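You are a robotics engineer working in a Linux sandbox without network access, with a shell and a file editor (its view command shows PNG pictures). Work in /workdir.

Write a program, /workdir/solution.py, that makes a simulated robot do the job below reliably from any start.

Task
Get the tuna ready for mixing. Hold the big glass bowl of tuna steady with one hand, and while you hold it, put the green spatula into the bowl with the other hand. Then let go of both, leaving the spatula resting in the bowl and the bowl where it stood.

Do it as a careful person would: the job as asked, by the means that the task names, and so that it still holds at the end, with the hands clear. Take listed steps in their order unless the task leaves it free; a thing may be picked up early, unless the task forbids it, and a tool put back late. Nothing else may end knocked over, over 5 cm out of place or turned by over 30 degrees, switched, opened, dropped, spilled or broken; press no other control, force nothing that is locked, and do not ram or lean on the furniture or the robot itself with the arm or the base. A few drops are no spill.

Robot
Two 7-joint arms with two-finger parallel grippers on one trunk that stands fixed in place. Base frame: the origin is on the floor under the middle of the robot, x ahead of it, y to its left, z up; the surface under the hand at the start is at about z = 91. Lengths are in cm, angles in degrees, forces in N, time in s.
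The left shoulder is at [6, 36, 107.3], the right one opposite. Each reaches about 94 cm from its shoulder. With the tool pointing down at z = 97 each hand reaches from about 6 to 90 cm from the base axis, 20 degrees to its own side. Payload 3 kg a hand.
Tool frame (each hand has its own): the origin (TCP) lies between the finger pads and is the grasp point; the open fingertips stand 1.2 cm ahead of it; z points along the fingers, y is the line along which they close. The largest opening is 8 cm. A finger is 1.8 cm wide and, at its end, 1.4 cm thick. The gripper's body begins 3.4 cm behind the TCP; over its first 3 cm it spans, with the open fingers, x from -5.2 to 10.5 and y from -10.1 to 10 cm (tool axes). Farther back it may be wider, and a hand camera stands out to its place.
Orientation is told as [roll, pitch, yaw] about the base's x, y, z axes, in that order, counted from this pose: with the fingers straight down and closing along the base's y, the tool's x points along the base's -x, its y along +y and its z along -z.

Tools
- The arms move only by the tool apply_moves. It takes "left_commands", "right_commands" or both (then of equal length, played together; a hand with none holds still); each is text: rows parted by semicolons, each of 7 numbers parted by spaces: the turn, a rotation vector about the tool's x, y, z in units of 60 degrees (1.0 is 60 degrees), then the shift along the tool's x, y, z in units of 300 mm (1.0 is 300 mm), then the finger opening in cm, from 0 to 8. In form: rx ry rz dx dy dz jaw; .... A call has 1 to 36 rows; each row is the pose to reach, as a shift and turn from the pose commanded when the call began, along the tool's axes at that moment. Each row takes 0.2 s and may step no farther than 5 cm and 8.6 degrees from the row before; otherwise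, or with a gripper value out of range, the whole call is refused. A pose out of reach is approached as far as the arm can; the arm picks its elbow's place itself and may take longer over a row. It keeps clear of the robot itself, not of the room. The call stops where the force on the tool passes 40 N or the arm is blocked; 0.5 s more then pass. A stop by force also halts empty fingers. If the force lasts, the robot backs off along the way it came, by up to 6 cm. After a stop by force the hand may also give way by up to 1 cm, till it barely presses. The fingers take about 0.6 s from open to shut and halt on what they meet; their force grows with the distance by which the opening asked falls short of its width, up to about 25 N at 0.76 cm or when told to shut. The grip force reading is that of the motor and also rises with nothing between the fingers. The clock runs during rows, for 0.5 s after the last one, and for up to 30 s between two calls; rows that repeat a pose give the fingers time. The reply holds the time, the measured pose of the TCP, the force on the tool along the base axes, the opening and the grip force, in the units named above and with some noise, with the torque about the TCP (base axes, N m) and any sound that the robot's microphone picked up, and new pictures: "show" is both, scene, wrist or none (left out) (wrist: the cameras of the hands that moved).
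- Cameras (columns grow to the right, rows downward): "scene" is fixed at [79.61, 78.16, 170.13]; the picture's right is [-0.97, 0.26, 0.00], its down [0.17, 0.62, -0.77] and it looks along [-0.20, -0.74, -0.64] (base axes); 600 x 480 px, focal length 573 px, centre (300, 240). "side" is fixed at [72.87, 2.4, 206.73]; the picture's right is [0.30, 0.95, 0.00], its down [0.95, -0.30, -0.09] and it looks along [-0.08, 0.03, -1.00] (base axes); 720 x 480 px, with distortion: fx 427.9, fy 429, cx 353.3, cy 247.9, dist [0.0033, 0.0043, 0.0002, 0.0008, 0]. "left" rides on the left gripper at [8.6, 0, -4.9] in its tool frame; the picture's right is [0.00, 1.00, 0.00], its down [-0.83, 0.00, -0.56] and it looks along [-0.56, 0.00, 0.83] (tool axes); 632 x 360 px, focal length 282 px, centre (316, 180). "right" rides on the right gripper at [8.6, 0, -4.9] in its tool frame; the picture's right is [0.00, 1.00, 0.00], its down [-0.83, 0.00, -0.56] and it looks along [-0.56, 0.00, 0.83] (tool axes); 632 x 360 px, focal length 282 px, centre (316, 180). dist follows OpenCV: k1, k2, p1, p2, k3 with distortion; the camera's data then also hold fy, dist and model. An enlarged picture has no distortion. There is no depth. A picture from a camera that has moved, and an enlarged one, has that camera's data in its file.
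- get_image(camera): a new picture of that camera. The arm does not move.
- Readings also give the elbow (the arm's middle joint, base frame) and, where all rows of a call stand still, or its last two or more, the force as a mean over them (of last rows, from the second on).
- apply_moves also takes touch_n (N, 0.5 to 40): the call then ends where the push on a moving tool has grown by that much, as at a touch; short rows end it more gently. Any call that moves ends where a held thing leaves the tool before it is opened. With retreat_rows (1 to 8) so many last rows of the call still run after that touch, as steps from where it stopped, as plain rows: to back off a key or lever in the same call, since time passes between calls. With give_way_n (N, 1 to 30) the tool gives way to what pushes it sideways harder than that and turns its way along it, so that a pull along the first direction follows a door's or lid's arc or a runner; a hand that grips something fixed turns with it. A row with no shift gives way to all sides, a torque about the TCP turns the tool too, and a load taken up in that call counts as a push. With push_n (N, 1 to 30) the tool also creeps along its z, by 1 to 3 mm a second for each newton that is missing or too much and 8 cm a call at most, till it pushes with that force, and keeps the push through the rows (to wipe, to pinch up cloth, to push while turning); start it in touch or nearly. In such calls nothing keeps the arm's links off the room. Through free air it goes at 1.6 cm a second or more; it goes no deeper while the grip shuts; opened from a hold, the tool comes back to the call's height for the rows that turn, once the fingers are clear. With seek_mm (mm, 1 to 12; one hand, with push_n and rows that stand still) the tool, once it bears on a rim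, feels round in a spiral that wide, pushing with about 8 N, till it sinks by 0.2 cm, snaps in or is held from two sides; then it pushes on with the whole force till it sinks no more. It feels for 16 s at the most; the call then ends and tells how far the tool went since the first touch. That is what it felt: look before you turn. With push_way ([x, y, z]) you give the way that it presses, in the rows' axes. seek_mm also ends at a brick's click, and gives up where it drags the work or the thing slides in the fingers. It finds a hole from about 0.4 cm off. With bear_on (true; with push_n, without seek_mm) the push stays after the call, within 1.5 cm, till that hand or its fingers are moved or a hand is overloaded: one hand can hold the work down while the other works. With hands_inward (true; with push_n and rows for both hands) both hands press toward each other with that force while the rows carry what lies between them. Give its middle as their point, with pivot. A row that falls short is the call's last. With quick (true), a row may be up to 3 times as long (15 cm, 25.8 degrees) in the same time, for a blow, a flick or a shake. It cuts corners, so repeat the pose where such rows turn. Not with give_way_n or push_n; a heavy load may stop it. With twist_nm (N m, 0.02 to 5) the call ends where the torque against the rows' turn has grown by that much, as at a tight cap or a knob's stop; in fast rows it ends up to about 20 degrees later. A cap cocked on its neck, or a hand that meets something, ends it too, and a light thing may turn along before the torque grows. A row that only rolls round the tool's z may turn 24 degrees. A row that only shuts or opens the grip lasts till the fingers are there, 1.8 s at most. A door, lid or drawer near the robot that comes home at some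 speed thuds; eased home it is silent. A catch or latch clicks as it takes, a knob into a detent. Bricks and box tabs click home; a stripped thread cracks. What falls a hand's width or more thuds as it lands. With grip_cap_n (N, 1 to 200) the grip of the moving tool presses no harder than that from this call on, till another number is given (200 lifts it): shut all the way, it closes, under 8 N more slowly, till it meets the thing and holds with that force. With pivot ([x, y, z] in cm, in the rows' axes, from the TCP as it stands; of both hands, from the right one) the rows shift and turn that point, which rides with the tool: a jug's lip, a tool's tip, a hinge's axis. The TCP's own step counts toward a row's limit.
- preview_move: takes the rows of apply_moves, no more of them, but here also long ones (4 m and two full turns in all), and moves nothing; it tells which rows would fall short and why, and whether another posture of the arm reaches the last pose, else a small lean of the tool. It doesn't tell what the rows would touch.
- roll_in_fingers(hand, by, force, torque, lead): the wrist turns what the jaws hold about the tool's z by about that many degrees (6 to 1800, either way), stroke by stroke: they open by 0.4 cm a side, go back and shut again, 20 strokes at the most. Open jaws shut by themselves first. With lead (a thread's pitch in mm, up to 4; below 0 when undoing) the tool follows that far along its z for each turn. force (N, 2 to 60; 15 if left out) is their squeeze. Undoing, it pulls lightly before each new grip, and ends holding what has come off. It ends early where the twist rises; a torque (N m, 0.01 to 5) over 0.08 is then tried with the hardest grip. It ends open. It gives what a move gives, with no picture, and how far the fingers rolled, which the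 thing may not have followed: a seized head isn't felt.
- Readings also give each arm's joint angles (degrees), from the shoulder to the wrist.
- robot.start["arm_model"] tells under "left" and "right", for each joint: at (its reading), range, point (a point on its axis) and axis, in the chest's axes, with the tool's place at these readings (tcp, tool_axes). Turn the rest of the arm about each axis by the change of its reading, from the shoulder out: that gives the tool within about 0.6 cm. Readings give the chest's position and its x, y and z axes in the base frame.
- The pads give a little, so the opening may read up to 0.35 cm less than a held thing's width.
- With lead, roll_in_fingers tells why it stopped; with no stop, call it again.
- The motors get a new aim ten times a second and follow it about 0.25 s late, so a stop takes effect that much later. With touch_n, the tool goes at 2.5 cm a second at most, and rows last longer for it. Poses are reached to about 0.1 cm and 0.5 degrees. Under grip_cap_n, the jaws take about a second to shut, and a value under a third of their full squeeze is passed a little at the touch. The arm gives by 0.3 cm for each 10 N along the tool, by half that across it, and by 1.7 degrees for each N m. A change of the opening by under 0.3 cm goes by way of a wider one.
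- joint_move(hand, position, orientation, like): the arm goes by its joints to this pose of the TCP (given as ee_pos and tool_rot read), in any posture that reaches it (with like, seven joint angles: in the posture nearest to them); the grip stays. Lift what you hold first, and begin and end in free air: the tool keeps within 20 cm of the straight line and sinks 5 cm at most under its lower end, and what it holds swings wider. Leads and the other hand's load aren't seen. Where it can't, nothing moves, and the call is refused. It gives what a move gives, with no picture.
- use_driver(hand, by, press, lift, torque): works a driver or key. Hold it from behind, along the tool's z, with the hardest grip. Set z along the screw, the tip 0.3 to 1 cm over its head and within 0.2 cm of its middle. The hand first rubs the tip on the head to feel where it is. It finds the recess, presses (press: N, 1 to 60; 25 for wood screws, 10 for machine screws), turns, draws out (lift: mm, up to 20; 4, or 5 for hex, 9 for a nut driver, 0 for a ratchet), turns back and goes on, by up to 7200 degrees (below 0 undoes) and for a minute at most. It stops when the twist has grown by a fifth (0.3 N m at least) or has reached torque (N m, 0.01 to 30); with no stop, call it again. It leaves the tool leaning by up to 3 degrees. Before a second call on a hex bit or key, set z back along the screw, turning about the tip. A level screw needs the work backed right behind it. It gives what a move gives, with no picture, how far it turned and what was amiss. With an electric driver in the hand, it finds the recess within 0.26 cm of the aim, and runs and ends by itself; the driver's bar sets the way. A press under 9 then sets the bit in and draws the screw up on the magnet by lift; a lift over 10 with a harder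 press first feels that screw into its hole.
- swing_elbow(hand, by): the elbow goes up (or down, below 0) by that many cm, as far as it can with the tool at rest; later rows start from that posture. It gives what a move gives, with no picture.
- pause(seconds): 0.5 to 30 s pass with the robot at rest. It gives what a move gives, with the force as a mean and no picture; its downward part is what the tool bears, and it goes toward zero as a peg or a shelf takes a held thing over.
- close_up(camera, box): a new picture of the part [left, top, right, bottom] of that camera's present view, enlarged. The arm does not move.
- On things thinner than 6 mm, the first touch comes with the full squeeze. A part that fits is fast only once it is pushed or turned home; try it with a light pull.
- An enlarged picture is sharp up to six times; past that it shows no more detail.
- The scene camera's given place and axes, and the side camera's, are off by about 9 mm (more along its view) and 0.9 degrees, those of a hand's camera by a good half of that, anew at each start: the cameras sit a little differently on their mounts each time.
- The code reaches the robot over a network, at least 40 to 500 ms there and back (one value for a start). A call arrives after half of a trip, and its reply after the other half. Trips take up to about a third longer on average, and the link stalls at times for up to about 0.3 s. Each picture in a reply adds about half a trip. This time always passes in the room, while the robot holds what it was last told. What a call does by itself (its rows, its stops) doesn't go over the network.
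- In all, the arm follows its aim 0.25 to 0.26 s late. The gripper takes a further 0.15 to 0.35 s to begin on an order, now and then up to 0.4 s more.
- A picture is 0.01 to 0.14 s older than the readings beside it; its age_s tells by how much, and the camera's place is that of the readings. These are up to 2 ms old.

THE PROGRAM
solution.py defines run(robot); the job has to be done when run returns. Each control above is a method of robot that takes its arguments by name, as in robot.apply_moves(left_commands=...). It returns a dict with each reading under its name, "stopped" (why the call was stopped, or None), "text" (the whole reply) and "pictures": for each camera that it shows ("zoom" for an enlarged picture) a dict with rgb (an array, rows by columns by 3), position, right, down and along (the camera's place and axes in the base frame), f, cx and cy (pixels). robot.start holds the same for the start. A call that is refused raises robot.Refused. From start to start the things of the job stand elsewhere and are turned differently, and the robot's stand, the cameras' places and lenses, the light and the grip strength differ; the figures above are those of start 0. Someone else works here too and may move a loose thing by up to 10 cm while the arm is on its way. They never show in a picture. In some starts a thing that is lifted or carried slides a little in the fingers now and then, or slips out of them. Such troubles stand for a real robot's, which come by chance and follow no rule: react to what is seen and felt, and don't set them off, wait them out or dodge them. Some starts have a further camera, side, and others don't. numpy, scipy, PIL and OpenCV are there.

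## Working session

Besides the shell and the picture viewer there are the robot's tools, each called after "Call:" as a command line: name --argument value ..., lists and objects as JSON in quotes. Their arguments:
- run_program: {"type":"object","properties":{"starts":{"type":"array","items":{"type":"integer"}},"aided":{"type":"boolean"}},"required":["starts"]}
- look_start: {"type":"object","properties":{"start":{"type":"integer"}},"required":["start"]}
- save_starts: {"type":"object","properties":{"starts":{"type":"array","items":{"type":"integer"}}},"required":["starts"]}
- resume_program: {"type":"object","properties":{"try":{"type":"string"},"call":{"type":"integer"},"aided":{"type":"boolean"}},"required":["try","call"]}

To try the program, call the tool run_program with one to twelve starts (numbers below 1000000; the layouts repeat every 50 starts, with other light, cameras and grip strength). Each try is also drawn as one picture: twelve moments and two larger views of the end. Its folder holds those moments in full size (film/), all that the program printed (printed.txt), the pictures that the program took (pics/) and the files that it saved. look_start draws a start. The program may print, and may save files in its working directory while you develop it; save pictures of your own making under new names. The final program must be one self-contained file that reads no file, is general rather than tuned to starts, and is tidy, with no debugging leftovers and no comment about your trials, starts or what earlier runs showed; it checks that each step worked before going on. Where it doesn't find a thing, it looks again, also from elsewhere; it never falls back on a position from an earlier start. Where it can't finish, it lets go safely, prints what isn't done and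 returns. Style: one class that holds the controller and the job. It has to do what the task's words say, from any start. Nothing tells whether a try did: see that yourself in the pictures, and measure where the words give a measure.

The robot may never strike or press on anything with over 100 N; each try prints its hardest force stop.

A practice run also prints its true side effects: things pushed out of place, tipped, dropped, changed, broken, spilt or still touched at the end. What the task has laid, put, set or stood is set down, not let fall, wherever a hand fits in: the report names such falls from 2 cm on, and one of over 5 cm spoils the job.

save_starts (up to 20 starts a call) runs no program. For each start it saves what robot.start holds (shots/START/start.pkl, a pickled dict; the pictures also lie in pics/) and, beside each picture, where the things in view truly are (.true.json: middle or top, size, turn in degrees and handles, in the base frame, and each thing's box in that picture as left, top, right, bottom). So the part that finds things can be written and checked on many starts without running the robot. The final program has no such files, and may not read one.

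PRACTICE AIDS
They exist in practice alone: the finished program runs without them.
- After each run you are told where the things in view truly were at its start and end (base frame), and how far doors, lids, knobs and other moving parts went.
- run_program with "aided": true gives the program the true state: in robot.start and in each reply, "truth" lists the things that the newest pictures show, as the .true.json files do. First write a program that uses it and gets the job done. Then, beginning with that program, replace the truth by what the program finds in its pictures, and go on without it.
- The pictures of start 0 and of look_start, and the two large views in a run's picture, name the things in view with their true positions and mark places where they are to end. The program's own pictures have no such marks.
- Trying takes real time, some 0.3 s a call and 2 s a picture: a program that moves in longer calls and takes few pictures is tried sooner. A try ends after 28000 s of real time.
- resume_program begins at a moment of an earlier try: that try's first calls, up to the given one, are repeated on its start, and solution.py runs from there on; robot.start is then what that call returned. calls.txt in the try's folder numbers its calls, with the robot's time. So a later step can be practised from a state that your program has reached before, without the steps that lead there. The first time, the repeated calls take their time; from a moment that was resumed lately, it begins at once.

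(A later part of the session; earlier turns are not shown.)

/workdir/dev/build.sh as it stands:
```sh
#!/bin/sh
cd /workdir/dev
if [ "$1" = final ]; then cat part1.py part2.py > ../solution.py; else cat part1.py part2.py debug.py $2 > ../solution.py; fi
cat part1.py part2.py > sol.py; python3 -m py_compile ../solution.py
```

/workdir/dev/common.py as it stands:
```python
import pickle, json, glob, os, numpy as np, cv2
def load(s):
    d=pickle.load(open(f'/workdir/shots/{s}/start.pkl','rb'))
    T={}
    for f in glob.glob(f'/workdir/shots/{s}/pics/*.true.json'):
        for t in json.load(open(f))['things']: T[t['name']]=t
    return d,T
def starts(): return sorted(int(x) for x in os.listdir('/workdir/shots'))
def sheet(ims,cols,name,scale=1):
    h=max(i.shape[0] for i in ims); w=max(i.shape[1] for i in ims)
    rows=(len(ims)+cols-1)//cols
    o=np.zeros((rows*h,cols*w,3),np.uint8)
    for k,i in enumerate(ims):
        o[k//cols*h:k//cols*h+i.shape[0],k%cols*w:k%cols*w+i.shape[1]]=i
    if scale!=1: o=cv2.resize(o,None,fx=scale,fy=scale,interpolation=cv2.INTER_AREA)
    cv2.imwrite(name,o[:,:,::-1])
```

```bash
cd /workdir/dev; sed -n 401,800p part2.py; cat debug.py; cat mk.py
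```

```text
        """Takes the spatula, looking at it anew at each stage of the approach, and lifts it clear."""
        hand, grip, flat = option.hand, option.grip, lies_flat(self.spatula)
        if not self.holder:
            self.park(OTHER[hand])
        self.move(hand, self.spatula_outlook(hand, upright(self.spatula) @ grip), jaw=OPEN)
        self.refine_spatula([hand, *self.fixed_cameras])
        self.snags.append(option.name)
        self.move(hand, raised(upright(self.spatula) @ grip, 8), speed=2.5)
        self.feel_way(hand, raised(upright(self.spatula) @ grip, 4))
        self.refine_spatula([hand, *self.fixed_cameras] if flat else None)
        if flat:
            self.lower_to_counter(hand, self.spatula @ grip)
            self.refine_spatula([hand])
        else:
            self.feel_way(hand, raised(upright(self.spatula) @ grip, -0.4))
        self.set_jaws(hand, 0, rows=6)
        if not self.grips(hand, *HANDLE_WIDTH):
            raise RuntimeError("the fingers didn't close on the handle")
        self.grip_name, self.grip_uses = self.snags.pop(), 0
        self.carrier, self.grip = hand, np.linalg.inv(upright(self.spatula)) @ self.pose(hand)
        way = lift_way(self.bowl, upright(self.spatula)) @ self.grip
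        self.move(hand, way[1], speed=1)
        self.check_grip([hand] if flat else None)
        if not self.holder:
            self.move(hand, way[2], speed=2)
            self.check_grip([hand])

    def get_ready(self):
        """Brings the spatula before the bowl and takes hold of the bowl with the other hand."""
        hand, holder = self.carrier, OTHER[self.carrier]
        self.grip_uses += 1
        options = placings(hand, self.bowl, self.grip, hold_options(holder, self.bowl))
        for placing in options[:6] if self.grip_uses <= 3 else []:
            hold, rest = hold_pose(self.bowl, *placing.hold), rest_pose(self.bowl, *placing.rest)
            way = self.way_to(before_bowl(self.bowl, rest))
            if way.room > CARRY_ROOM and self.can_follow(
                    [(hand, step) for step in way.poses[8::8]]
                    + [(holder, self.bowl_outlook(holder, hold)), (holder, hold),
                       (hand, raised(rest, 2.5) @ self.grip), (hand, rest @ self.grip)]):
                self.follow(hand, way.poses, speed=2.5)
                self.take_hold(holder, placing.hold)
                return
        self.snags.append(self.grip_name)
        self.lay_aside()
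        raise RuntimeError("the spatula had to be laid aside for another grip")

    def take_hold(self, hand, way):
        """Pinches the bowl's rim, looking at it anew at each stage of the approach."""
        self.move(hand, self.bowl_outlook(hand, hold_pose(self.bowl, *way)), jaw=OPEN)
        self.refine_bowl([hand, *self.fixed_cameras])
        self.move(hand, hold_pose(self.bowl, *way) @ pose(z=4.5), speed=2.5)
        self.refine_bowl([hand, *self.fixed_cameras])
        self.feel_way(hand, hold_pose(self.bowl, *way))
        self.refine_bowl([hand, *self.fixed_cameras])
        self.move(hand, hold_pose(self.bowl, *way), speed=0.3)
        self.set_jaws(hand, 0, force=20, rows=9)
        self.holder = hand
        self.check_hold()

    def put_in_bowl(self):
        """Slides the blade in over the rim, lets it sink on the tuna and lays the handle on the rim."""
        hand = self.carrier
        self.check_grip()
        if not over_bowl(self.bowl, self.in_hand()):
            self.move(hand, before_bowl(self.bowl, self.best_rest()) @ self.grip, speed=1.5)
            self.check_hold()
        self.feel_way(hand, raised(self.best_rest(), 2.5) @ self.grip, force=5)
        self.check_grip()
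        rest = self.best_rest() @ self.grip
        self.move(hand, raised(rest, 1.2), speed=0.4, touch=4)
        self.check_hold()
        self.set_jaws(hand, 0, force=3, rows=10)
        self.move(hand, raised(rest, -0.7), speed=0.2, touch=2)
        self.check_hold()
        self.carrier, self.set_down = None, True
        self.withdraw(hand)

    def best_rest(self):
        """The spatula's pose in the bowl that best suits its heading and the grip as it now is."""
        rest = rest_options(self.carrier, self.bowl, self.grip)
        gaps = gap(arm_balls(self.holder, self.pose(self.holder)), arm_balls(self.carrier, rest.poses))
        cost = rest.cost + crowding(gaps) + abs(wrapped(rest.ways[:, 0] + 180 - angles(self.in_hand())[0])) / 5
        if not np.isfinite(cost).any():
            raise RuntimeError("the spatula has slid too far in the fingers")
        return rest_pose(self.bowl, *rest.ways[cost.argmin()])

    def release_bowl(self):
        if self.holder:
            hand, self.holder = self.holder, None
            self.withdraw(hand)

    # ---- putting things right

    def lay_aside(self):
        """Sets the carried spatula down on the bare counter, where it is easy to take.

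        If it droops in the fingers, its tip goes down first and the hand lowers it round that.
        """
        if not self.carrier:
            return
        hand = self.carrier
        self.check_grip()
        steps = letting_down(self.grip)
        grips = grip_options(self.bowl, {other: hold_options(other, self.bowl) for other in HANDS})[:4]
        for spot in aside_spots(hand, steps[-1], self.in_hand(), self.bowl, self.counter, grips)[:12]:
            down = raised(spot, 0.5) @ steps
            way = self.way_to(raised(down[0], CARRY_HEIGHT) @ np.linalg.inv(self.grip))
            if way.room > CARRY_ROOM and self.can_follow([(hand, step) for step in (*way.poses[8::8], down[-1])]):
                self.follow(hand, way.poses, speed=2.5)
                self.follow(hand, [self.pose(hand), *down], speed=0.5, touch=3)
                self.put_down()
                return
        raise RuntimeError("there is no free spot for the spatula")

    def put_down(self):
        """Lowers the carried spatula to the counter, or on what is in the way, and lets go."""
        if self.carrier:
            hand, now = self.carrier, self.pose(self.carrier)
            self.move(hand, raised(now, COUNTER + 1.6 - now[2, 3]), speed=0.3, touch=3)
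            self.carrier = None
            self.withdraw(hand)

    def free_hands(self):
        """After a step that failed, lifts the spatula clear and gets empty hands out of the way."""
        if self.holder and not self.grips(self.holder, *RIM_WIDTH):
            self.holder = None
        if self.carrier and not self.grips(self.carrier, *HANDLE_WIDTH):
            self.carrier = None
            self.snags.append(self.grip_name)
        if self.carrier:
            for step in lift_way(self.bowl, self.in_hand())[1:] @ self.grip:
                self.move(self.carrier, step, speed=1.5)
        for hand in HANDS:
            if hand not in (self.holder, self.carrier) and self.jaws[hand] < 8:
                try:
                    self.withdraw(hand)
                except RuntimeError:
                    self.release_bowl()
                    self.withdraw(hand)

    def give_up(self):
        for step in (self.free_hands, self.release_bowl, self.lay_aside, self.put_down, self.free_hands):
            try:
                step()
            except (RuntimeError, self.robot.Refused) as trouble:
                print(f"While letting go: {trouble}")
        if self.set_down:
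            print("Not done: the spatula was set down, but it wasn't seen to rest in the bowl.")
        else:
            print("Not done: the spatula hasn't been set down in the bowl.")

    # ---- checks

    def grips(self, hand, thinnest, thickest):
        return self.jaws[hand] == 0 and thinnest < self.readings[f"{hand}_gripper_width"] < thickest

    def check_hold(self):
        if not self.grips(self.holder, *RIM_WIDTH):
            raise RuntimeError("the fingers don't hold the bowl's rim")

    def check_grip(self, cameras=None):
        """Finds how the spatula now sits in the fingers; a narrow grip has it on edge."""
        narrow = self.grips(self.carrier, 0, 1.5)
        on_edge = pose(roll=90 if narrow else 0)
        hinge = np.array((-1, 0, 0) if narrow else (0, 1, 0))
        fit = fit_spatula(self.look(cameras, learn=False), self.in_hand() @ on_edge,
                          spread=(1, 0.3, 0.3, *np.where(hinge, 15, 2)),
                          about=self.grip[0, 3], turns=np.outer(DROOPS, hinge))
        if fit.agreed < 0.7:
            raise RuntimeError("the spatula isn't where it should be in the fingers")
        self.grip = on_edge @ np.linalg.inv(fit.pose) @ self.pose(self.carrier)

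    def refine_bowl(self, cameras):
        centre, score = fit_bowl(self.look(cameras), self.bowl, 2)
        if score < RIM_SHOWS:
            raise RuntimeError("the bowl is no longer where it was seen")
        self.bowl = centre

    def refine_spatula(self, cameras):
        spread = (0.5, 2, 0, 8, 0, 0) if lies_flat(self.spatula) else (1, 1, 1, 4, 4, 8)
        fit = fit_spatula(self.look(cameras), self.spatula, spread)
        shift, turn = difference(upright(fit.pose), upright(self.spatula))
        if fit.agreed < AGREES or shift > 2 or turn > 12:
            raise RuntimeError("the spatula is no longer where it was seen")
        self.spatula = fit.pose

    # ---- looking

    def look(self, cameras=None, learn=True):
        views = [make_view(camera, self.robot.get_image(camera=camera)["pictures"][camera])
                 for camera in cameras or self.mounts]
        return self.learn(views) if learn else self.corrected(views)

    def learn(self, views):
        """Refines the cameras' mounts from the counter's pattern in new views."""
        for view in self.corrected(views):
            if view.camera in self.fixed_cameras and len(self.patterns) >= 8:
                continue
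            pattern = counter_pattern(view)
            found = [(view, other, match_patterns(pattern, known)) for other, known in self.patterns
                     if view.camera in HANDS or other.camera != view.camera]
            found.sort(key=lambda match: -len(match[2]))
            self.matches += [match for match in found[:4] if len(match[2]) >= 6]
            if len(self.patterns) < 8:
                self.patterns.append((view, pattern))
        if self.matches:
            self.mounts = fit_mounts(self.mounts, self.matches)
        return self.corrected(views)

    def corrected(self, views):
        for view in views:
            view.pose = view.given @ pose(*self.mounts[view.camera])
        return views

    def survey(self, views):
        """Finds what no hand has, looking from further places as long as a thing is missing."""
        outlooks = [(hand, pose(x, y * SIDE[hand], COUNTER + 35, yaw * SIDE[hand], pitch))
                    for x, y, yaw, pitch in ((42, 38, 0, 0), (42, 14, 0, 15), (58, 20, -25, 10), (45, 45, 40, 15))
                    for hand in HANDS if hand not in (self.holder, self.carrier)]
        while True:
            bowl = self.bowl if self.holder else search_bowl(views)
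            spatula = self.spatula if self.carrier else search_spatula(views)
            if bowl is not None and spatula is not None:
                break
            if not outlooks:
                raise RuntimeError(f"can't find the {'bowl' if bowl is None else 'spatula'}")
            hand, outlook = outlooks.pop(0)
            if self.can_follow([(hand, outlook)]):
                self.move(hand, outlook)
                views = views[-6:] + self.look([hand, *self.fixed_cameras])
                self.park(hand)
        self.bowl, self.spatula = bowl, spatula
        if not self.carrier:
            self.counter = counter_map(views, spatula)

    @staticmethod
    def bowl_outlook(hand, hold):
        return within_reach(hand, hold @ pose(x=-2, z=15))

    @staticmethod
    def spatula_outlook(hand, taking):
        return within_reach(hand, pose(*taking[:2, 3], taking[2, 3] + 20, angles(taking)[0]))

    # ---- moving

    def pose(self, hand):
        roll, pitch, yaw = self.readings[f"{hand}_tool_rot"]
        return pose(*self.readings[f"{hand}_ee_pos"], yaw, pitch, roll)

    def yaw(self, hand):
        """The hand's yaw, with the whole turns that its last joint implies."""
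        now = self.pose(hand)
        rough = easy_yaw(hand, now) + SIDE[hand] * (self.readings[f"{hand}_joint angles"][6] + 45)
        return rough + wrapped(angles(now)[0] - rough)

    def in_hand(self):
        """The pose of the carried spatula."""
        return self.pose(self.carrier) @ np.linalg.inv(self.grip)

    def rows(self, hand, poses):
        """Poses as the text of a command; the turn goes on smoothly past half a turn."""
        relative = np.linalg.inv(self.pose(hand)) @ np.array(poses)
        rows, last = [], np.zeros(3)
        for step in relative:
            turn = Rotation.from_matrix(step[:3, :3]).as_rotvec(degrees=True)
            other_way = turn * (1 - 360 / max(np.linalg.norm(turn), 1e-9))
            last = min((turn, other_way), key=lambda option: np.linalg.norm(option - last))
            numbers = [*(TOOL_AXES @ last / 60), *(TOOL_AXES @ step[:3, 3] / 30), self.jaws[hand]]
            rows.append(" ".join(f"{number:.4f}" for number in numbers))
        return "; ".join(rows)

    def can_follow(self, steps):
        """Asks the robot whether its arms can go through (hand, pose) steps, one after the other."""
        tracks = {hand: [self.pose(hand)] for hand in HANDS}
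        for hand, goal in steps:
            start_yaw = self.yaw(hand) if len(tracks[hand]) == 1 else None
            way = way_between(hand, tracks[hand][-1], goal, np.linspace(0, 1, 9), start_yaw)
            turn = 8 * difference(way[0], way[1])[1]
            for step in way[[8] if turn < 60 else [4, 8] if turn < 120 else [2, 4, 6, 8]]:
                tracks[hand].append(step)
                tracks[OTHER[hand]].append(tracks[OTHER[hand]][-1])
        try:
            reply = self.robot.preview_move(
                **{f"{hand}_commands": self.rows(hand, tracks[hand][1:]) for hand in HANDS})
        except self.robot.Refused:
            return True
        return "fall short" not in reply["text"]

    def command(self, hand, poses, **options):
        reply = self.robot.apply_moves(**{f"{hand}_commands": self.rows(hand, poses)}, **options)
        self.readings.update(reply)
        if self.carrier and not self.grips(self.carrier, *HANDLE_WIDTH):
            raise RuntimeError("the spatula has slipped out of the fingers")
        return reply["stopped"]

    def follow(self, hand, way, speed=3.5, touch=None):
        """Goes through closely spaced poses at `speed` cm a row, starting and ending gently.

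        With `touch`, it tells whether the hand got to the end without meeting that force.
        """
        steps = [max(shift / speed, turn / min(7, 2.5 * speed), 1e-6)
                 for shift, turn in map(difference, way[:-1], way[1:])]
        marks = np.r_[0, np.cumsum(steps)]
        ramp = [0.3, 0.7] if marks[-1] > 3 and not touch else []
        paces = np.r_[ramp, np.ones(int(np.ceil(marks[-1] - 2 * sum(ramp)))), ramp[::-1]]
        poses = []
        for place in np.interp(np.cumsum(paces) / paces.sum() * marks[-1], marks, np.arange(len(way))):
            i = min(int(place), len(way) - 2)
            step = np.linalg.inv(way[i]) @ way[i + 1]
            part = pose(*(step[:3, 3] * (place - i)))
            part[:3, :3] = Rotation.from_rotvec(
                Rotation.from_matrix(step[:3, :3]).as_rotvec() * (place - i)).as_matrix()
            poses.append(way[i] @ part)
        for chunk in np.array_split(np.array(poses), (len(poses) - 1) // 24 + 1):
            stopped = self.command(hand, chunk, **({"touch_n": touch} if touch else {}))
            if stopped and touch:
                return False
            shift, turn = difference(self.pose(hand), chunk[-1])
            if stopped or shift > 2 or turn > 6:
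                raise RuntimeError(f"the {hand} arm didn't get where it was sent ({stopped})")
        return True

    def move(self, hand, goal, speed=3.5, jaw=None, touch=None):
        if jaw is not None:
            self.jaws[hand] = jaw
        way = way_between(hand, self.pose(hand), goal, np.linspace(0, 1, 13), self.yaw(hand))
        return self.follow(hand, way, speed, touch)

    def feel_way(self, hand, goal, force=3):
        """A slow move through what should be free air."""
        if not self.move(hand, goal, speed=0.5, touch=force):
            raise RuntimeError(f"the {hand} hand met something on its way")

    def way_to(self, spatula):
        hand = self.carrier
        return carry_way(hand, self.grip, self.in_hand(), spatula, self.bowl,
                         self.pose(OTHER[hand]), self.yaw(hand))

    def lower_to_counter(self, hand, goal):
        """Brings the open fingertips just over the counter; only at the very end may they touch."""
        self.feel_way(hand, raised(goal, 1))
        self.move(hand, goal, speed=0.2, touch=2.5)
        if self.pose(hand)[2, 3] > goal[2, 3] + 0.4:
            raise RuntimeError(f"the {hand} hand met something on its way")

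    def set_jaws(self, hand, opening, force=200, rows=5):
        self.jaws[hand] = opening
        self.command(hand, [self.pose(hand)] * rows, grip_cap_n=force)

    def withdraw(self, hand):
        """Opens the fingers, draws them out upward and parks the hand."""
        if self.jaws[hand] < OPEN - 1:
            self.set_jaws(hand, OPEN - 1)
        now = self.pose(hand)
        if now[2, 3] < COUNTER + 22:
            self.move(hand, now @ pose(z=3), speed=1)
            self.move(hand, way_out(hand, self.pose(hand), self.pose(OTHER[hand])), speed=2.5)
        self.park(hand)

    def park(self, hand):
        if difference(self.pose(hand), park_pose(hand))[0] > 1 or self.jaws[hand] < 8:
            self.move(hand, park_pose(hand), jaw=8.0)


def run(robot):
    TunaJob(robot).run()


# ================= development logging =================
import time as _time, traceback as _tb, builtins as _b
np.set_printoptions(precision=2, suppress=True, linewidth=250)
_LOG = open('log.txt', 'w')
def _p(*a): _b.print(*a, file=_LOG, flush=True)
def print(*a): _b.print(*a); _p(*a)
class _Spy:
    def __init__(s, r):
        s.r = r; s.start = r.start; s.Refused = r.Refused; s.T = {}; s.n = 0; s.t = 0; s.see(r.start)
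        if NO_SIDE:
            s.start = dict(r.start); s.start['pictures'] = {k: v for k, v in r.start['pictures'].items() if k != 'side'}
    def see(s, o):
        s.t = o.get('time', s.t)
        for t in o.get('truth', []):
            if t['name'] in ('glass mixing bowl', 'green spatula'):
                old = s.T.get(t['name']); s.T[t['name']] = t
    def __getattr__(s, k):
        def f(**a):
            s.n += 1
            try: o = getattr(s.r, k)(**a)
            except s.r.Refused as e: _p('   REFUSED', k, e); raise
            s.see(o)
            if k == 'preview_move' and 'every row is in reach' not in o['text']: _p('   preview', o['text'][:400])
            if k == 'apply_moves':
                extra = [l for l in o['text'].split('\n') if not l.startswith(('left_', 'right_', 'chest', 'time', 'left joints', 'right joints')) and 'changed by as much' not in l and not l.startswith('stops so far')]
                if extra: _p('   call', s.n, 't', s.t, extra)
            return o
        return f
def _sp(T): return np.r_[T[:3, 3], angles(T)]
class Dev(TunaJob):
    def tr(s, n):
        t = s.robot.T.get(n); return t and (t['centre'], t['yaw'], t['tilt'])
    def log(s, *a): _p('[%d %.0fs]' % (s.robot.n, s.robot.t), *a)
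    def hand(s, h): return h, _sp(s.pose(h)), 'w', s.readings[h + '_gripper_width'], s.readings[h + '_grip_force'], 'F', s.readings[h + '_ft_force'], 'M', s.readings[h + '_torque']
    def survey(s, v):
        super().survey(v); s.log('survey bowl', s.bowl, s.tr('glass mixing bowl'), 'spat', _sp(s.spatula), s.tr('green spatula'))
    def refine_bowl(s, v):
        try: super().refine_bowl(v)
        finally: s.log('bowl', s.bowl, s.tr('glass mixing bowl'))
    def refine_spatula(s, v):
        try: super().refine_spatula(v)
        finally: s.log('spat', _sp(s.spatula), s.tr('green spatula'), 'agreed %.2f' % _LAST[0].agreed)
    def check_grip(s, *a):
        try: super().check_grip(*a)
        finally: s.log('grip', _sp(s.grip), 'spat', _sp(s.in_hand()), s.tr('green spatula'), 'agreed %.2f' % _LAST[0].agreed)
    def choose_grip(s):
        p = super().choose_grip(); s.log('option', p.name, round(float(p.cost), 1)); return p
    def take_hold(s, h, w):
        s.log('hold', h, w, 'spat', _sp(s.in_hand())); super().take_hold(h, w)
    def lay_aside(s):
        s.log('lay aside'); super().lay_aside()
    def set_jaws(s, h, o, **k):
        s.log('before jaws', o, k, *s.hand(h)) if s.carrier == h or (s.set_down and s.holder and h != s.holder) else None
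        super().set_jaws(h, o, **k)
        if (s.carrier == h or s.set_down) and s.robot.T and TRUTH_LOOK: s.robot.get_image(camera=h); s.log('   true', s.tr('green spatula'))
        elif o == 0: s.log('jaws', o, *s.hand(h), s.readings[h + '_joint angles'])
_LAST = [None]; _fit = fit_spatula
def fit_spatula(*a, **k):
    _LAST[0] = _fit(*a, **k); return _LAST[0]
NO_SIDE = False; TRUTH_LOOK = True; JOB = Dev
def run(robot):
    t = _time.process_time(); j = JOB(_Spy(robot)); j.run(); _p('cpu %.1f' % (_time.process_time() - t))
import sys,subprocess
from common import *
L={s:load(s)[1]['glass mixing bowl']['centre'][:2] for s in range(20)}
open('/tmp/x.py','w').write(open('x_test.py').read().replace('PLAN_HERE',sys.argv[1]).replace('LAYOUT_HERE',repr(L)))
subprocess.run(['./build.sh','dev','/tmp/x.py'])
```

```bash
cd /workdir/dev; ./build.sh dev; cat x_test.py | head -80
```

```text
_KEYS = {}
_PLAN = PLAN_HERE
_LAYOUT = LAYOUT_HERE
class Test(Dev):
    def __init__(s, robot):
        b = robot.T['glass mixing bowl']['centre'][:2]
        k = min(_LAYOUT, key=lambda k: np.hypot(*np.subtract(_LAYOUT[k], b)))
        s.todo = list(_PLAN.get(k, []))
        if s.due('noside'): robot.start = dict(robot.start); robot.start['pictures'] = {c: v for c, v in robot.start['pictures'].items() if c != 'side'}
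        super().__init__(robot)
    def due(s, name):
        if name in s.todo: s.todo.remove(name); _p('INJECT', name); return True
    def drop(s):
        h = s.carrier; s.jaws[h] = 3.5
        s.readings.update(s.robot.apply_moves(**{h + '_commands': s.rows(h, [s.pose(h)] * 5)})); s.jaws[h] = 0
        s.command(h, [s.pose(h)] * 5)
    def choose_grip(s):
        o = super().choose_grip()
        if s.due('spat_early'): s.spatula = pose(6, -5) @ s.spatula @ pose(yaw=15)
        return o
    def refine_spatula(s, c):
        super().refine_spatula(c)
        if s.due('spat_late'): s.spatula = s.spatula @ pose(1, 3)
    def get_ready(s):
        if s.due('bowl_early'): s.bowl = s.bowl + [-4, 8]
        if s.due('drop_carry'):
            P = placings(s.carrier, s.bowl, s.grip, hold_options(OTHER[s.carrier], s.bowl))[0]
            s.follow(s.carrier, s.way_to(before_bowl(s.bowl, rest_pose(s.bowl, *P.rest))).poses[:24], speed=2.5); s.drop()
        super().get_ready()
    def refine_bowl(s, c):
        super().refine_bowl(c)
        if s.due('bowl_late'): s.bowl = s.bowl + [2.5, 3]
    def put_in_bowl(s):
        if s.due('drop_wait'): s.drop()
        for name, share in (('drop_third', .3), ('drop_half', .55), ('drop_in', .9)):
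            if s.due(name):
                s.check_grip()
                w = way_between(s.carrier, s.pose(s.carrier), raised(s.best_rest(), 2.5) @ s.grip, np.linspace(0, share, 9), s.yaw(s.carrier))
                s.follow(s.carrier, w, speed=1); s.drop()
        if s.due('droop'):
            s.set_jaws(s.carrier, 0, force=4, rows=8); s.set_jaws(s.carrier, 0, rows=4)
        if s.due('give_up'): s.give_up(); raise SystemExit
        super().put_in_bowl()
JOB = Test
```

Call:
run_program --starts '[8]' --aided true

```text
start 8: the program ran to its end; ended at 89 s after 66 calls; force stops 0; side effects: none; picture: runs/021_start8/film.png
truly, at the start (base frame, cm): glass mixing bowl middle [81.6, 3.7, 96.3], turned -103.0 degrees; green spatula middle [58.8, 38.9, 91.5], turned 126.0 degrees
truly, at the end (base frame, cm): glass mixing bowl middle [81.6, 3.7, 96.3], turned -103.0 degrees; green spatula middle [74.7, 6.2, 99.9], turned -20.0 degrees
truly, parts that move: top base unit drawer slides from 0 (shut) to 475 (open) mm: 0 at the start, 0 to 0 on the way, 0 at the end; second base unit drawer slides from 0 (shut) to 475 (open) mm: 0 at the start, 0 to 0 on the way, 0 at the end; base unit drawer slides from 0 (shut) to 475 (open) mm: 0 at the start, 0 to 0 on the way, 0 at the end; head of the pepper mill turns from 0 (shut) to 360 (open) degrees: 0 at the start, 0 to 0 on the way, 0 at the end; grind nut of the pepper mill turns from 0 (shut) to 270 (open) degrees: 135 at the start, 135 to 135 on the way, 135 at the end
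Done: the spatula rests in the bowl and both hands are clear.
```

```bash
cd /workdir; cut -c1-260 runs/021_start8/log.txt
```

```text
[0 0s] survey bowl [81.94  3.63] ([81.6, 3.7, 96.3], -103.0, 0) spat [ 59.    38.68  91.55 125.8    0.     0.  ] ([58.8, 38.9, 91.5], 126.0, 0)
[1 0s] option ('left', 20.3, (30, 180)) 6.2
[6 10s] spat [ 58.82  38.88  91.55 125.5    0.     0.  ] ([58.8, 38.9, 91.5], 126.0, 0) agreed 1.00
[11 15s] spat [ 58.81  38.85  91.55 125.93   0.     0.  ] ([58.8, 38.9, 91.5], 126.0, 0) agreed 1.00
[14 19s] spat [ 58.83  38.82  91.55 125.99   0.     0.  ] ([58.8, 38.9, 91.5], 126.0, 0) agreed 1.00
[15 22s] jaws 0 left [ 62.37  33.8   92.55 -54.3   30.    -0.5 ] w 1.97 26.1 F [1.4, -0.1, 0.3] M [0.01, 0.01, -0.01] [14.7, 24.9, -6.7, 105.4, -18.8, 72.7, -36.8]
[17 23s] grip [ -6.11   0.05   1.02 179.9   29.59  -0.5 ] spat [ 58.77  38.73  93.7  125.7   -0.31  -0.  ] ([58.7, 38.8, 93.6], 126.0, 0) agreed 1.00
[19 26s] grip [ -6.25   0.01   1.07 179.92  30.88  -0.53] spat [ 58.65  38.85 103.79 125.71   0.98   0.06] ([58.7, 38.8, 103.9], 126.0, 1) agreed 1.00
[22 32s] hold right [-110  180    0] spat [ 56.89  12.78 113.27 -19.98  15.88   0.29]
[26 37s] bowl [81.69  3.57] ([81.6, 3.7, 96.3], -103.0, 0)
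[30 40s] bowl [81.63  3.57] ([81.6, 3.7, 96.3], -103.0, 0)
[34 43s] bowl [81.69  3.63] ([81.6, 3.7, 96.3], -103.0, 0)
[36 48s] jaws 0 right [ 77.63  -7.62 100.96 159.8   -0.2  -14.4 ] w 0.46 26.0 F [0.6, 0.4, 0.3] M [0.02, -0.07, -0.27] [35.8, 41.9, -24.4, 71.6, 30.9, 63.2, -154.1]
[40 48s] grip [  -6.17    0.05    1.11 -179.69   29.73   -0.26] spat [ 56.79  12.76 113.36 -20.15  14.73   0.46] ([56.8, 12.8, 113.3], -20.0, 16) agreed 1.00
[47 60s] grip [  -6.45    0.02    1.03 -178.53   30.52    1.26] spat [ 75.24   5.93 103.17 -20.1   16.45   1.35] ([75.0, 6.1, 103.2], -20.0, 17) agreed 1.00
[48 63s] before jaws 0 {'force': 3, 'rows': 10} left [ 70.11   7.92 104.61 161.1   10.2    0.5 ] w 1.97 26.2 F [-0.1, -1.0, -1.1] M [0.02, 0.01, 0.02]
[50 65s]    true ([74.8, 6.3, 100.6], -19.0, 29)
[51 67s] before jaws 5.0 {} left [ 69.92   8.04 103.66 161.1   10.2    0.6 ] w 2.05 4.4 F [-0.5, 0.5, 0.1] M [-0.03, -0.03, -0.02]
[53 69s]    true ([74.8, 6.3, 99.9], -20.0, 26)
[59 81s]    true ([74.8, 6.2, 99.9], -20.0, 26)
[66 89s] survey bowl [81.63  3.69] ([81.6, 3.7, 96.3], -103.0, 0) spat [ 74.67   6.07  99.88 -19.32  25.76  -3.07] ([74.7, 6.2, 99.9], -20.0, 26)
Done: the spatula rests in the bowl and both hands are clear.
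cpu 9.6
```

View /workdir/runs/021_start8/film.png

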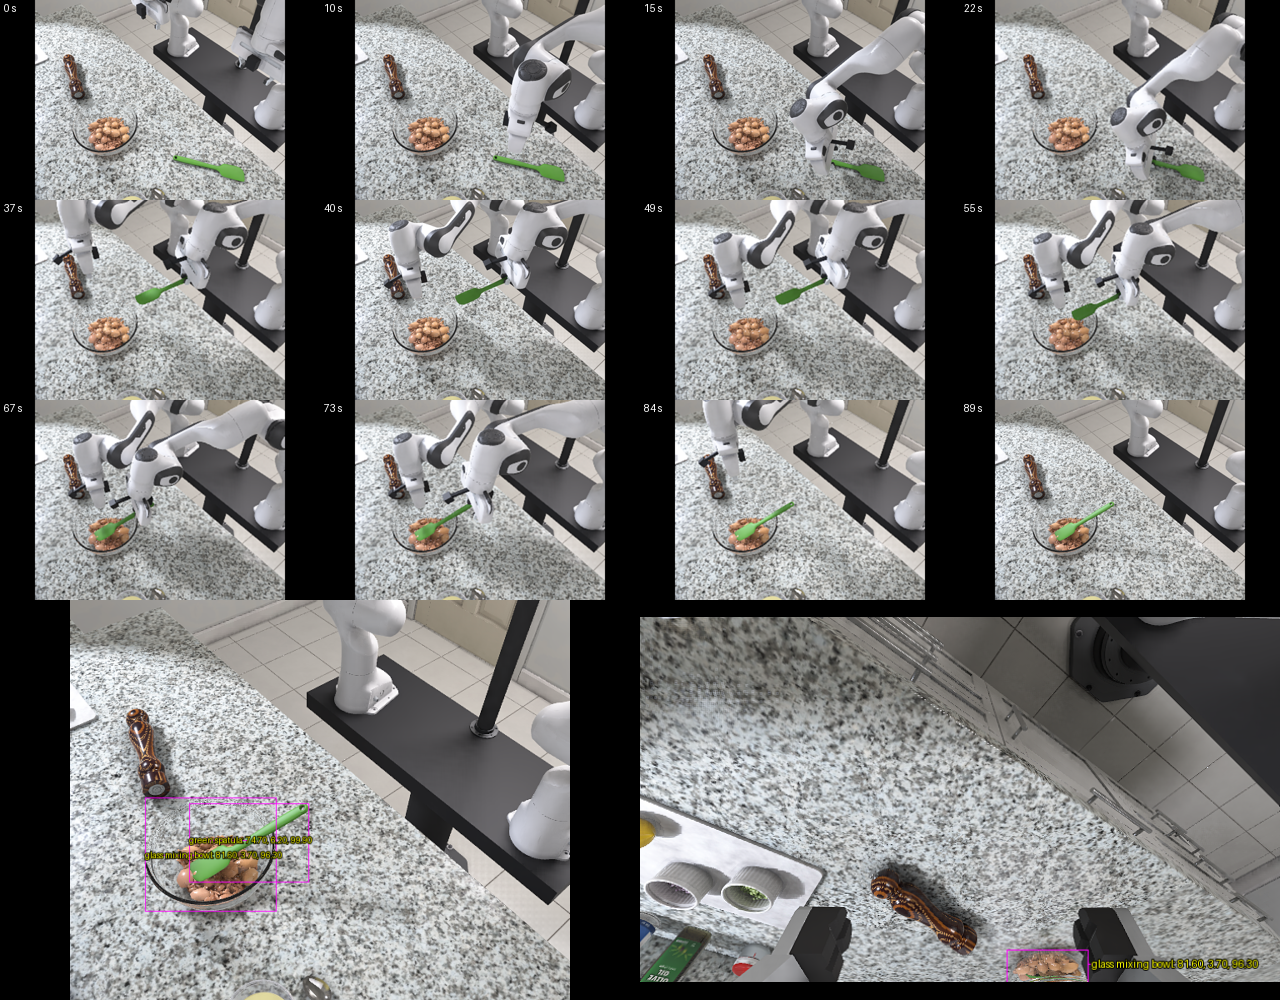

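Call:
run_program --starts '[1,7,11,14,16,17,19,5,6,53,56]' --aided true

```text
start 1: the program ran to its end; ended at 94 s after 66 calls; force stops 0; side effects: none; picture: runs/022_start1/film.png
truly, at the start (base frame, cm): glass mixing bowl middle [90.1, -14.8, 96.3], turned 97.0 degrees; green spatula middle [40.2, 7.1, 91.5], turned 109.0 degrees; mayonnaise spoon middle [75.0, 32.0, 91.9], turned -82.0 degrees
truly, at the end (base frame, cm): glass mixing bowl middle [90.1, -14.8, 96.3], turned 97.0 degrees; green spatula middle [82.9, -10.7, 100.5], turned -30.0 degrees
truly, parts that move: base unit drawer slides from 0 (shut) to 475 (open) mm: 0 at the start, 0 to 0 on the way, 0 at the end; top base unit drawer slides from 0 (shut) to 475 (open) mm: 0 at the start, 0 to 0 on the way, 0 at the end; head of the pepper mill turns from 0 (shut) to 360 (open) degrees: 0 at the start, 0 to 0 on the way, 0 at the end; grind nut of the pepper mill turns from 0 (shut) to 270 (open) degrees: 135 at the start, 135 to 135 on the way, 135 at the end
Done: the spatula rests in the bowl and both hands are clear.

start 7: the program ran to its end; ended at 150 s after 89 calls; force stops 0; side effects: none; picture: runs/022_start7/film.png
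truly, at the start (base frame, cm): glass mixing bowl middle [84.8, -7.7, 96.3], turned 94.0 degrees; green spatula middle [55.9, -11.8, 91.5], turned -157.0 degrees; pepper mill middle [72.8, -43.8, 94.1], turned -17.0 degrees; head of the pepper mill middle [68.6, -57.4, 94.1], turned to 0.0 degrees (shut 0.0, open 360.0); grind nut of the pepper mill middle [67.6, -60.6, 94.1], turned to 135.0 degrees (shut 0.0, open 270.0)
truly, at the end (base frame, cm): glass mixing bowl middle [84.8, -7.8, 96.3], turned 94.0 degrees; green spatula middle [78.4, -11.5, 100.0], turned 31.0 degrees
truly, parts that move: head of the pepper mill turns from 0 (shut) to 360 (open) degrees: 0 at the start, 0 to 0 on the way, 0 at the end; grind nut of the pepper mill turns from 0 (shut) to 270 (open) degrees: 135 at the start, 135 to 135 on the way, 135 at the end; base unit drawer slides from 0 (shut) to 475 (open) mm: 0 at the start, 0 to 0 on the way, 0 at the end
Looking again: the spatula has slipped out of the fingers
Done: the spatula rests in the bowl and both hands are clear.

start 11: the program ran to its end; ended at 99 s after 65 calls; force stops 0; side effects: none; picture: runs/022_start11/film.png
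truly, at the start (base frame, cm): glass mixing bowl middle [82.7, 2.2, 96.3], turned 25.0 degrees; green spatula middle [37.9, 24.1, 91.5], turned -58.0 degrees; mayonnaise spoon middle [70.0, 42.0, 91.9], turned -82.0 degrees; tub of fresh mayonnaise middle [82.0, 35.0, 95.1], turned -90.0 degrees
truly, at the end (base frame, cm): glass mixing bowl middle [82.6, 2.2, 96.3], turned 24.0 degrees; green spatula middle [75.5, -1.8, 100.2], turned 31.0 degrees; grind nut of the pepper mill middle [62.6, -50.6, 94.1], turned to 135.0 degrees (shut 0.0, open 270.0); head of the pepper mill middle [63.6, -47.4, 94.1], turned to 0.0 degrees (shut 0.0, open 360.0)
truly, parts that move: top base unit drawer slides from 0 (shut) to 475 (open) mm: 0 at the start, 0 to 0 on the way, 0 at the end; base unit drawer slides from 0 (shut) to 475 (open) mm: 0 at the start, 0 to 0 on the way, 0 at the end; head of the pepper mill turns from 0 (shut) to 360 (open) degrees: 0 at the start, 0 to 0 on the way, 0 at the end; grind nut of the pepper mill turns from 0 (shut) to 270 (open) degrees: 135 at the start, 135 to 135 on the way, 135 at the end
Done: the spatula rests in the bowl and both hands are clear.

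start 14: the program ran to its end; ended at 98 s after 65 calls; force stops 0; side effects: none; picture: runs/022_start14/film.png
truly, at the start (base frame, cm): glass mixing bowl middle [85.5, -5.9, 96.3], turned 31.0 degrees; green spatula middle [59.2, 35.3, 91.5], turned -164.0 degrees; pepper mill middle [77.8, -38.8, 94.1], turned -17.0 degrees; head of the pepper mill middle [73.6, -52.4, 94.1], turned to 0.0 degrees (shut 0.0, open 360.0)
truly, at the end (base frame, cm): glass mixing bowl middle [85.4, -6.0, 96.3], turned 31.0 degrees; green spatula middle [78.2, -1.7, 100.6], turned -30.0 degrees
truly, parts that move: head of the pepper mill turns from 0 (shut) to 360 (open) degrees: 0 at the start, 0 to 0 on the way, 0 at the end; kitchen scale tare button slides from 0 (shut) to 2 (open) mm: -0 at the start, -0 to -0 on the way, -0 at the end; grind nut of the pepper mill turns from 0 (shut) to 270 (open) degrees: 135 at the start, 135 to 135 on the way, 135 at the end
Done: the spatula rests in the bowl and both hands are clear.

start 16: the program ran to its end; ended at 99 s after 66 calls; force stops 0; side effects: none; picture: runs/022_start16/film.png
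truly, at the start (base frame, cm): glass mixing bowl middle [80.1, -2.4, 96.3], turned 146.0 degrees; green spatula middle [52.6, 35.3, 91.5], turned 134.0 degrees
truly, at the end (base frame, cm): glass mixing bowl middle [80.0, -2.4, 96.3], turned 147.0 degrees; green spatula middle [73.6, -0.2, 99.8], turned -20.0 degrees
truly, parts that move: grind nut of the pepper mill turns from 0 (shut) to 270 (open) degrees: 135 at the start, 135 to 135 on the way, 135 at the end; head of the pepper mill turns from 0 (shut) to 360 (open) degrees: 0 at the start, 0 to 0 on the way, 0 at the end
Done: the spatula rests in the bowl and both hands are clear.

start 17: the program ran to its end; ended at 89 s after 66 calls; force stops 0; side effects: none; picture: runs/022_start17/film.png
truly, at the start (base frame, cm): glass mixing bowl middle [89.6, -14.8, 96.3], turned 104.0 degrees; green spatula middle [50.6, -1.1, 91.5], turned 24.0 degrees; pepper mill middle [72.8, -43.8, 94.1], turned -17.0 degrees; head of the pepper mill middle [68.6, -57.4, 94.1], turned to 0.0 degrees (shut 0.0, open 360.0); grind nut of the pepper mill middle [67.6, -60.6, 94.1], turned to 135.0 degrees (shut 0.0, open 270.0)
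truly, at the end (base frame, cm): glass mixing bowl middle [89.7, -14.8, 96.3], turned 104.0 degrees; green spatula middle [82.6, -10.5, 100.5], turned -29.0 degrees
truly, parts that move: head of the pepper mill turns from 0 (shut) to 360 (open) degrees: 0 at the start, 0 to 0 on the way, 0 at the end; grind nut of the pepper mill turns from 0 (shut) to 270 (open) degrees: 135 at the start, 135 to 135 on the way, 135 at the end
Done: the spatula rests in the bowl and both hands are clear.

start 19: the program ran to its end; ended at 177 s after 118 calls; force stops 0; side effects: none; picture: runs/022_start19/film.png
truly, at the start (base frame, cm): glass mixing bowl middle [90.7, -0.9, 96.3], turned -66.0 degrees; green spatula middle [53.0, 36.5, 91.5], turned 97.0 degrees; mayonnaise spoon middle [75.0, 37.0, 91.9], turned -82.0 degrees; pepper mill middle [72.8, -38.8, 94.1], turned -17.0 degrees; tub of fresh mayonnaise middle [87.0, 30.0, 95.1], turned -90.0 degrees
truly, at the end (base frame, cm): glass mixing bowl middle [90.6, -0.9, 96.3], turned -66.0 degrees; green spatula middle [85.2, -5.5, 99.9], turned 40.0 degrees; grind nut of the pepper mill middle [67.6, -55.6, 94.1], turned to 135.0 degrees (shut 0.0, open 270.0)
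truly, parts that move: grind nut of the pepper mill turns from 0 (shut) to 270 (open) degrees: 135 at the start, 135 to 135 on the way, 135 at the end; top base unit drawer slides from 0 (shut) to 475 (open) mm: 0 at the start, 0 to 0 on the way, 0 at the end; second base unit drawer slides from 0 (shut) to 475 (open) mm: 0 at the start, 0 to 0 on the way, 0 at the end; base unit drawer slides from 0 (shut) to 475 (open) mm: 0 at the start, 0 to 0 on the way, 0 at the end; head of the pepper mill turns from 0 (shut) to 360 (open) degrees: 0 at the start, 0 to 0 on the way, 0 at the end
Looking again: the spatula has slipped out of the fingers
Looking again: the spatula has slipped out of the fingers
Done: the spatula rests in the bowl and both hands are clear.

start 5: the program ran to its end; ended at 98 s after 64 calls; force stops 0; side effects: none; picture: runs/022_start5/film.png
truly, at the start (base frame, cm): glass mixing bowl middle [78.7, -2.8, 96.3], turned -157.0 degrees; green spatula middle [47.8, 3.5, 91.5], turned 67.0 degrees; mayonnaise spoon middle [75.0, 42.0, 91.9], turned -82.0 degrees
truly, at the end (base frame, cm): glass mixing bowl middle [78.7, -2.9, 96.3], turned -157.0 degrees; green spatula middle [78.5, -9.9, 100.1], turned 89.0 degrees
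truly, parts that move: head of the pepper mill turns from 0 (shut) to 360 (open) degrees: 0 at the start, 0 to 0 on the way, 0 at the end; grind nut of the pepper mill turns from 0 (shut) to 270 (open) degrees: 135 at the start, 135 to 135 on the way, 135 at the end
Done: the spatula rests in the bowl and both hands are clear.

start 6: the program ran to its end; ended at 96 s after 64 calls; force stops 0; side effects: none; picture: runs/022_start6/film.png
truly, at the start (base frame, cm): glass mixing bowl middle [80.3, -4.8, 96.3], turned -76.0 degrees; green spatula middle [37.1, 2.1, 91.5], turned -78.0 degrees; pepper mill middle [67.8, -33.8, 94.1], turned -17.0 degrees; head of the pepper mill middle [63.6, -47.4, 94.1], turned to 0.0 degrees (shut 0.0, open 360.0); grind nut of the pepper mill middle [62.6, -50.6, 94.1], turned to 135.0 degrees (shut 0.0, open 270.0)
truly, at the end (base frame, cm): glass mixing bowl middle [80.4, -4.7, 96.3], turned -77.0 degrees; green spatula middle [76.7, 1.4, 99.8], turned -60.0 degrees; grind nut of the pepper mill middle [62.6, -50.6, 94.1], turned to 135.0 degrees (shut 0.0, open 270.0); head of the pepper mill middle [63.6, -47.4, 94.1], turned to 0.0 degrees (shut 0.0, open 360.0)
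truly, parts that move: head of the pepper mill turns from 0 (shut) to 360 (open) degrees: 0 at the start, 0 to 0 on the way, 0 at the end; grind nut of the pepper mill turns from 0 (shut) to 270 (open) degrees: 135 at the start, 135 to 135 on the way, 135 at the end; base unit drawer slides from 0 (shut) to 475 (open) mm: 0 at the start, 0 to 0 on the way, 0 at the end
Done: the spatula rests in the bowl and both hands are clear.

start 53: the program ran to its end; ended at 86 s after 64 calls; force stops 0; side effects: none; picture: runs/022_start53/film.png
truly, at the start (base frame, cm): glass mixing bowl middle [80.4, -3.8, 96.3], turned -11.0 degrees; green spatula middle [47.1, 34.6, 91.5], turned -42.0 degrees; pepper mill middle [72.8, -33.8, 94.1], turned -17.0 degrees
truly, at the end (base frame, cm): glass mixing bowl middle [80.4, -3.7, 96.3], turned -11.0 degrees; green spatula middle [76.2, 1.5, 99.9], turned -50.0 degrees
truly, parts that move: top base unit drawer slides from 0 (shut) to 475 (open) mm: 0 at the start, 0 to 0 on the way, 0 at the end; head of the pepper mill turns from 0 (shut) to 360 (open) degrees: 0 at the start, 0 to 0 on the way, 0 at the end; grind nut of the pepper mill turns from 0 (shut) to 270 (open) degrees: 135 at the start, 135 to 135 on the way, 135 at the end; base unit drawer slides from 0 (shut) to 475 (open) mm: 0 at the start, 0 to 0 on the way, 0 at the end
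Done: the spatula rests in the bowl and both hands are clear.

start 56: the program ran to its end; ended at 117 s after 64 calls; force stops 0; side effects: none; picture: runs/022_start56/film.png
truly, at the start (base frame, cm): glass mixing bowl middle [80.3, -4.8, 96.3], turned -76.0 degrees; green spatula middle [37.1, 2.1, 91.5], turned -78.0 degrees; pepper mill middle [67.8, -33.8, 94.1], turned -17.0 degrees; head of the pepper mill middle [63.6, -47.4, 94.1], turned to 0.0 degrees (shut 0.0, open 360.0); grind nut of the pepper mill middle [62.6, -50.6, 94.1], turned to 135.0 degrees (shut 0.0, open 270.0)
truly, at the end (base frame, cm): glass mixing bowl middle [80.3, -4.8, 96.3], turned -77.0 degrees; green spatula middle [77.0, 0.8, 99.9], turned -61.0 degrees; grind nut of the pepper mill middle [62.6, -50.6, 94.1], turned to 135.0 degrees (shut 0.0, open 270.0); head of the pepper mill middle [63.6, -47.4, 94.1], turned to 0.0 degrees (shut 0.0, open 360.0)
truly, parts that move: head of the pepper mill turns from 0 (shut) to 360 (open) degrees: 0 at the start, 0 to 0 on the way, 0 at the end; grind nut of the pepper mill turns from 0 (shut) to 270 (open) degrees: 135 at the start, 135 to 135 on the way, 135 at the end; base unit drawer slides from 0 (shut) to 475 (open) mm: 0 at the start, 0 to 0 on the way, 0 at the end
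Done: the spatula rests in the bowl and both hands are clear.
```

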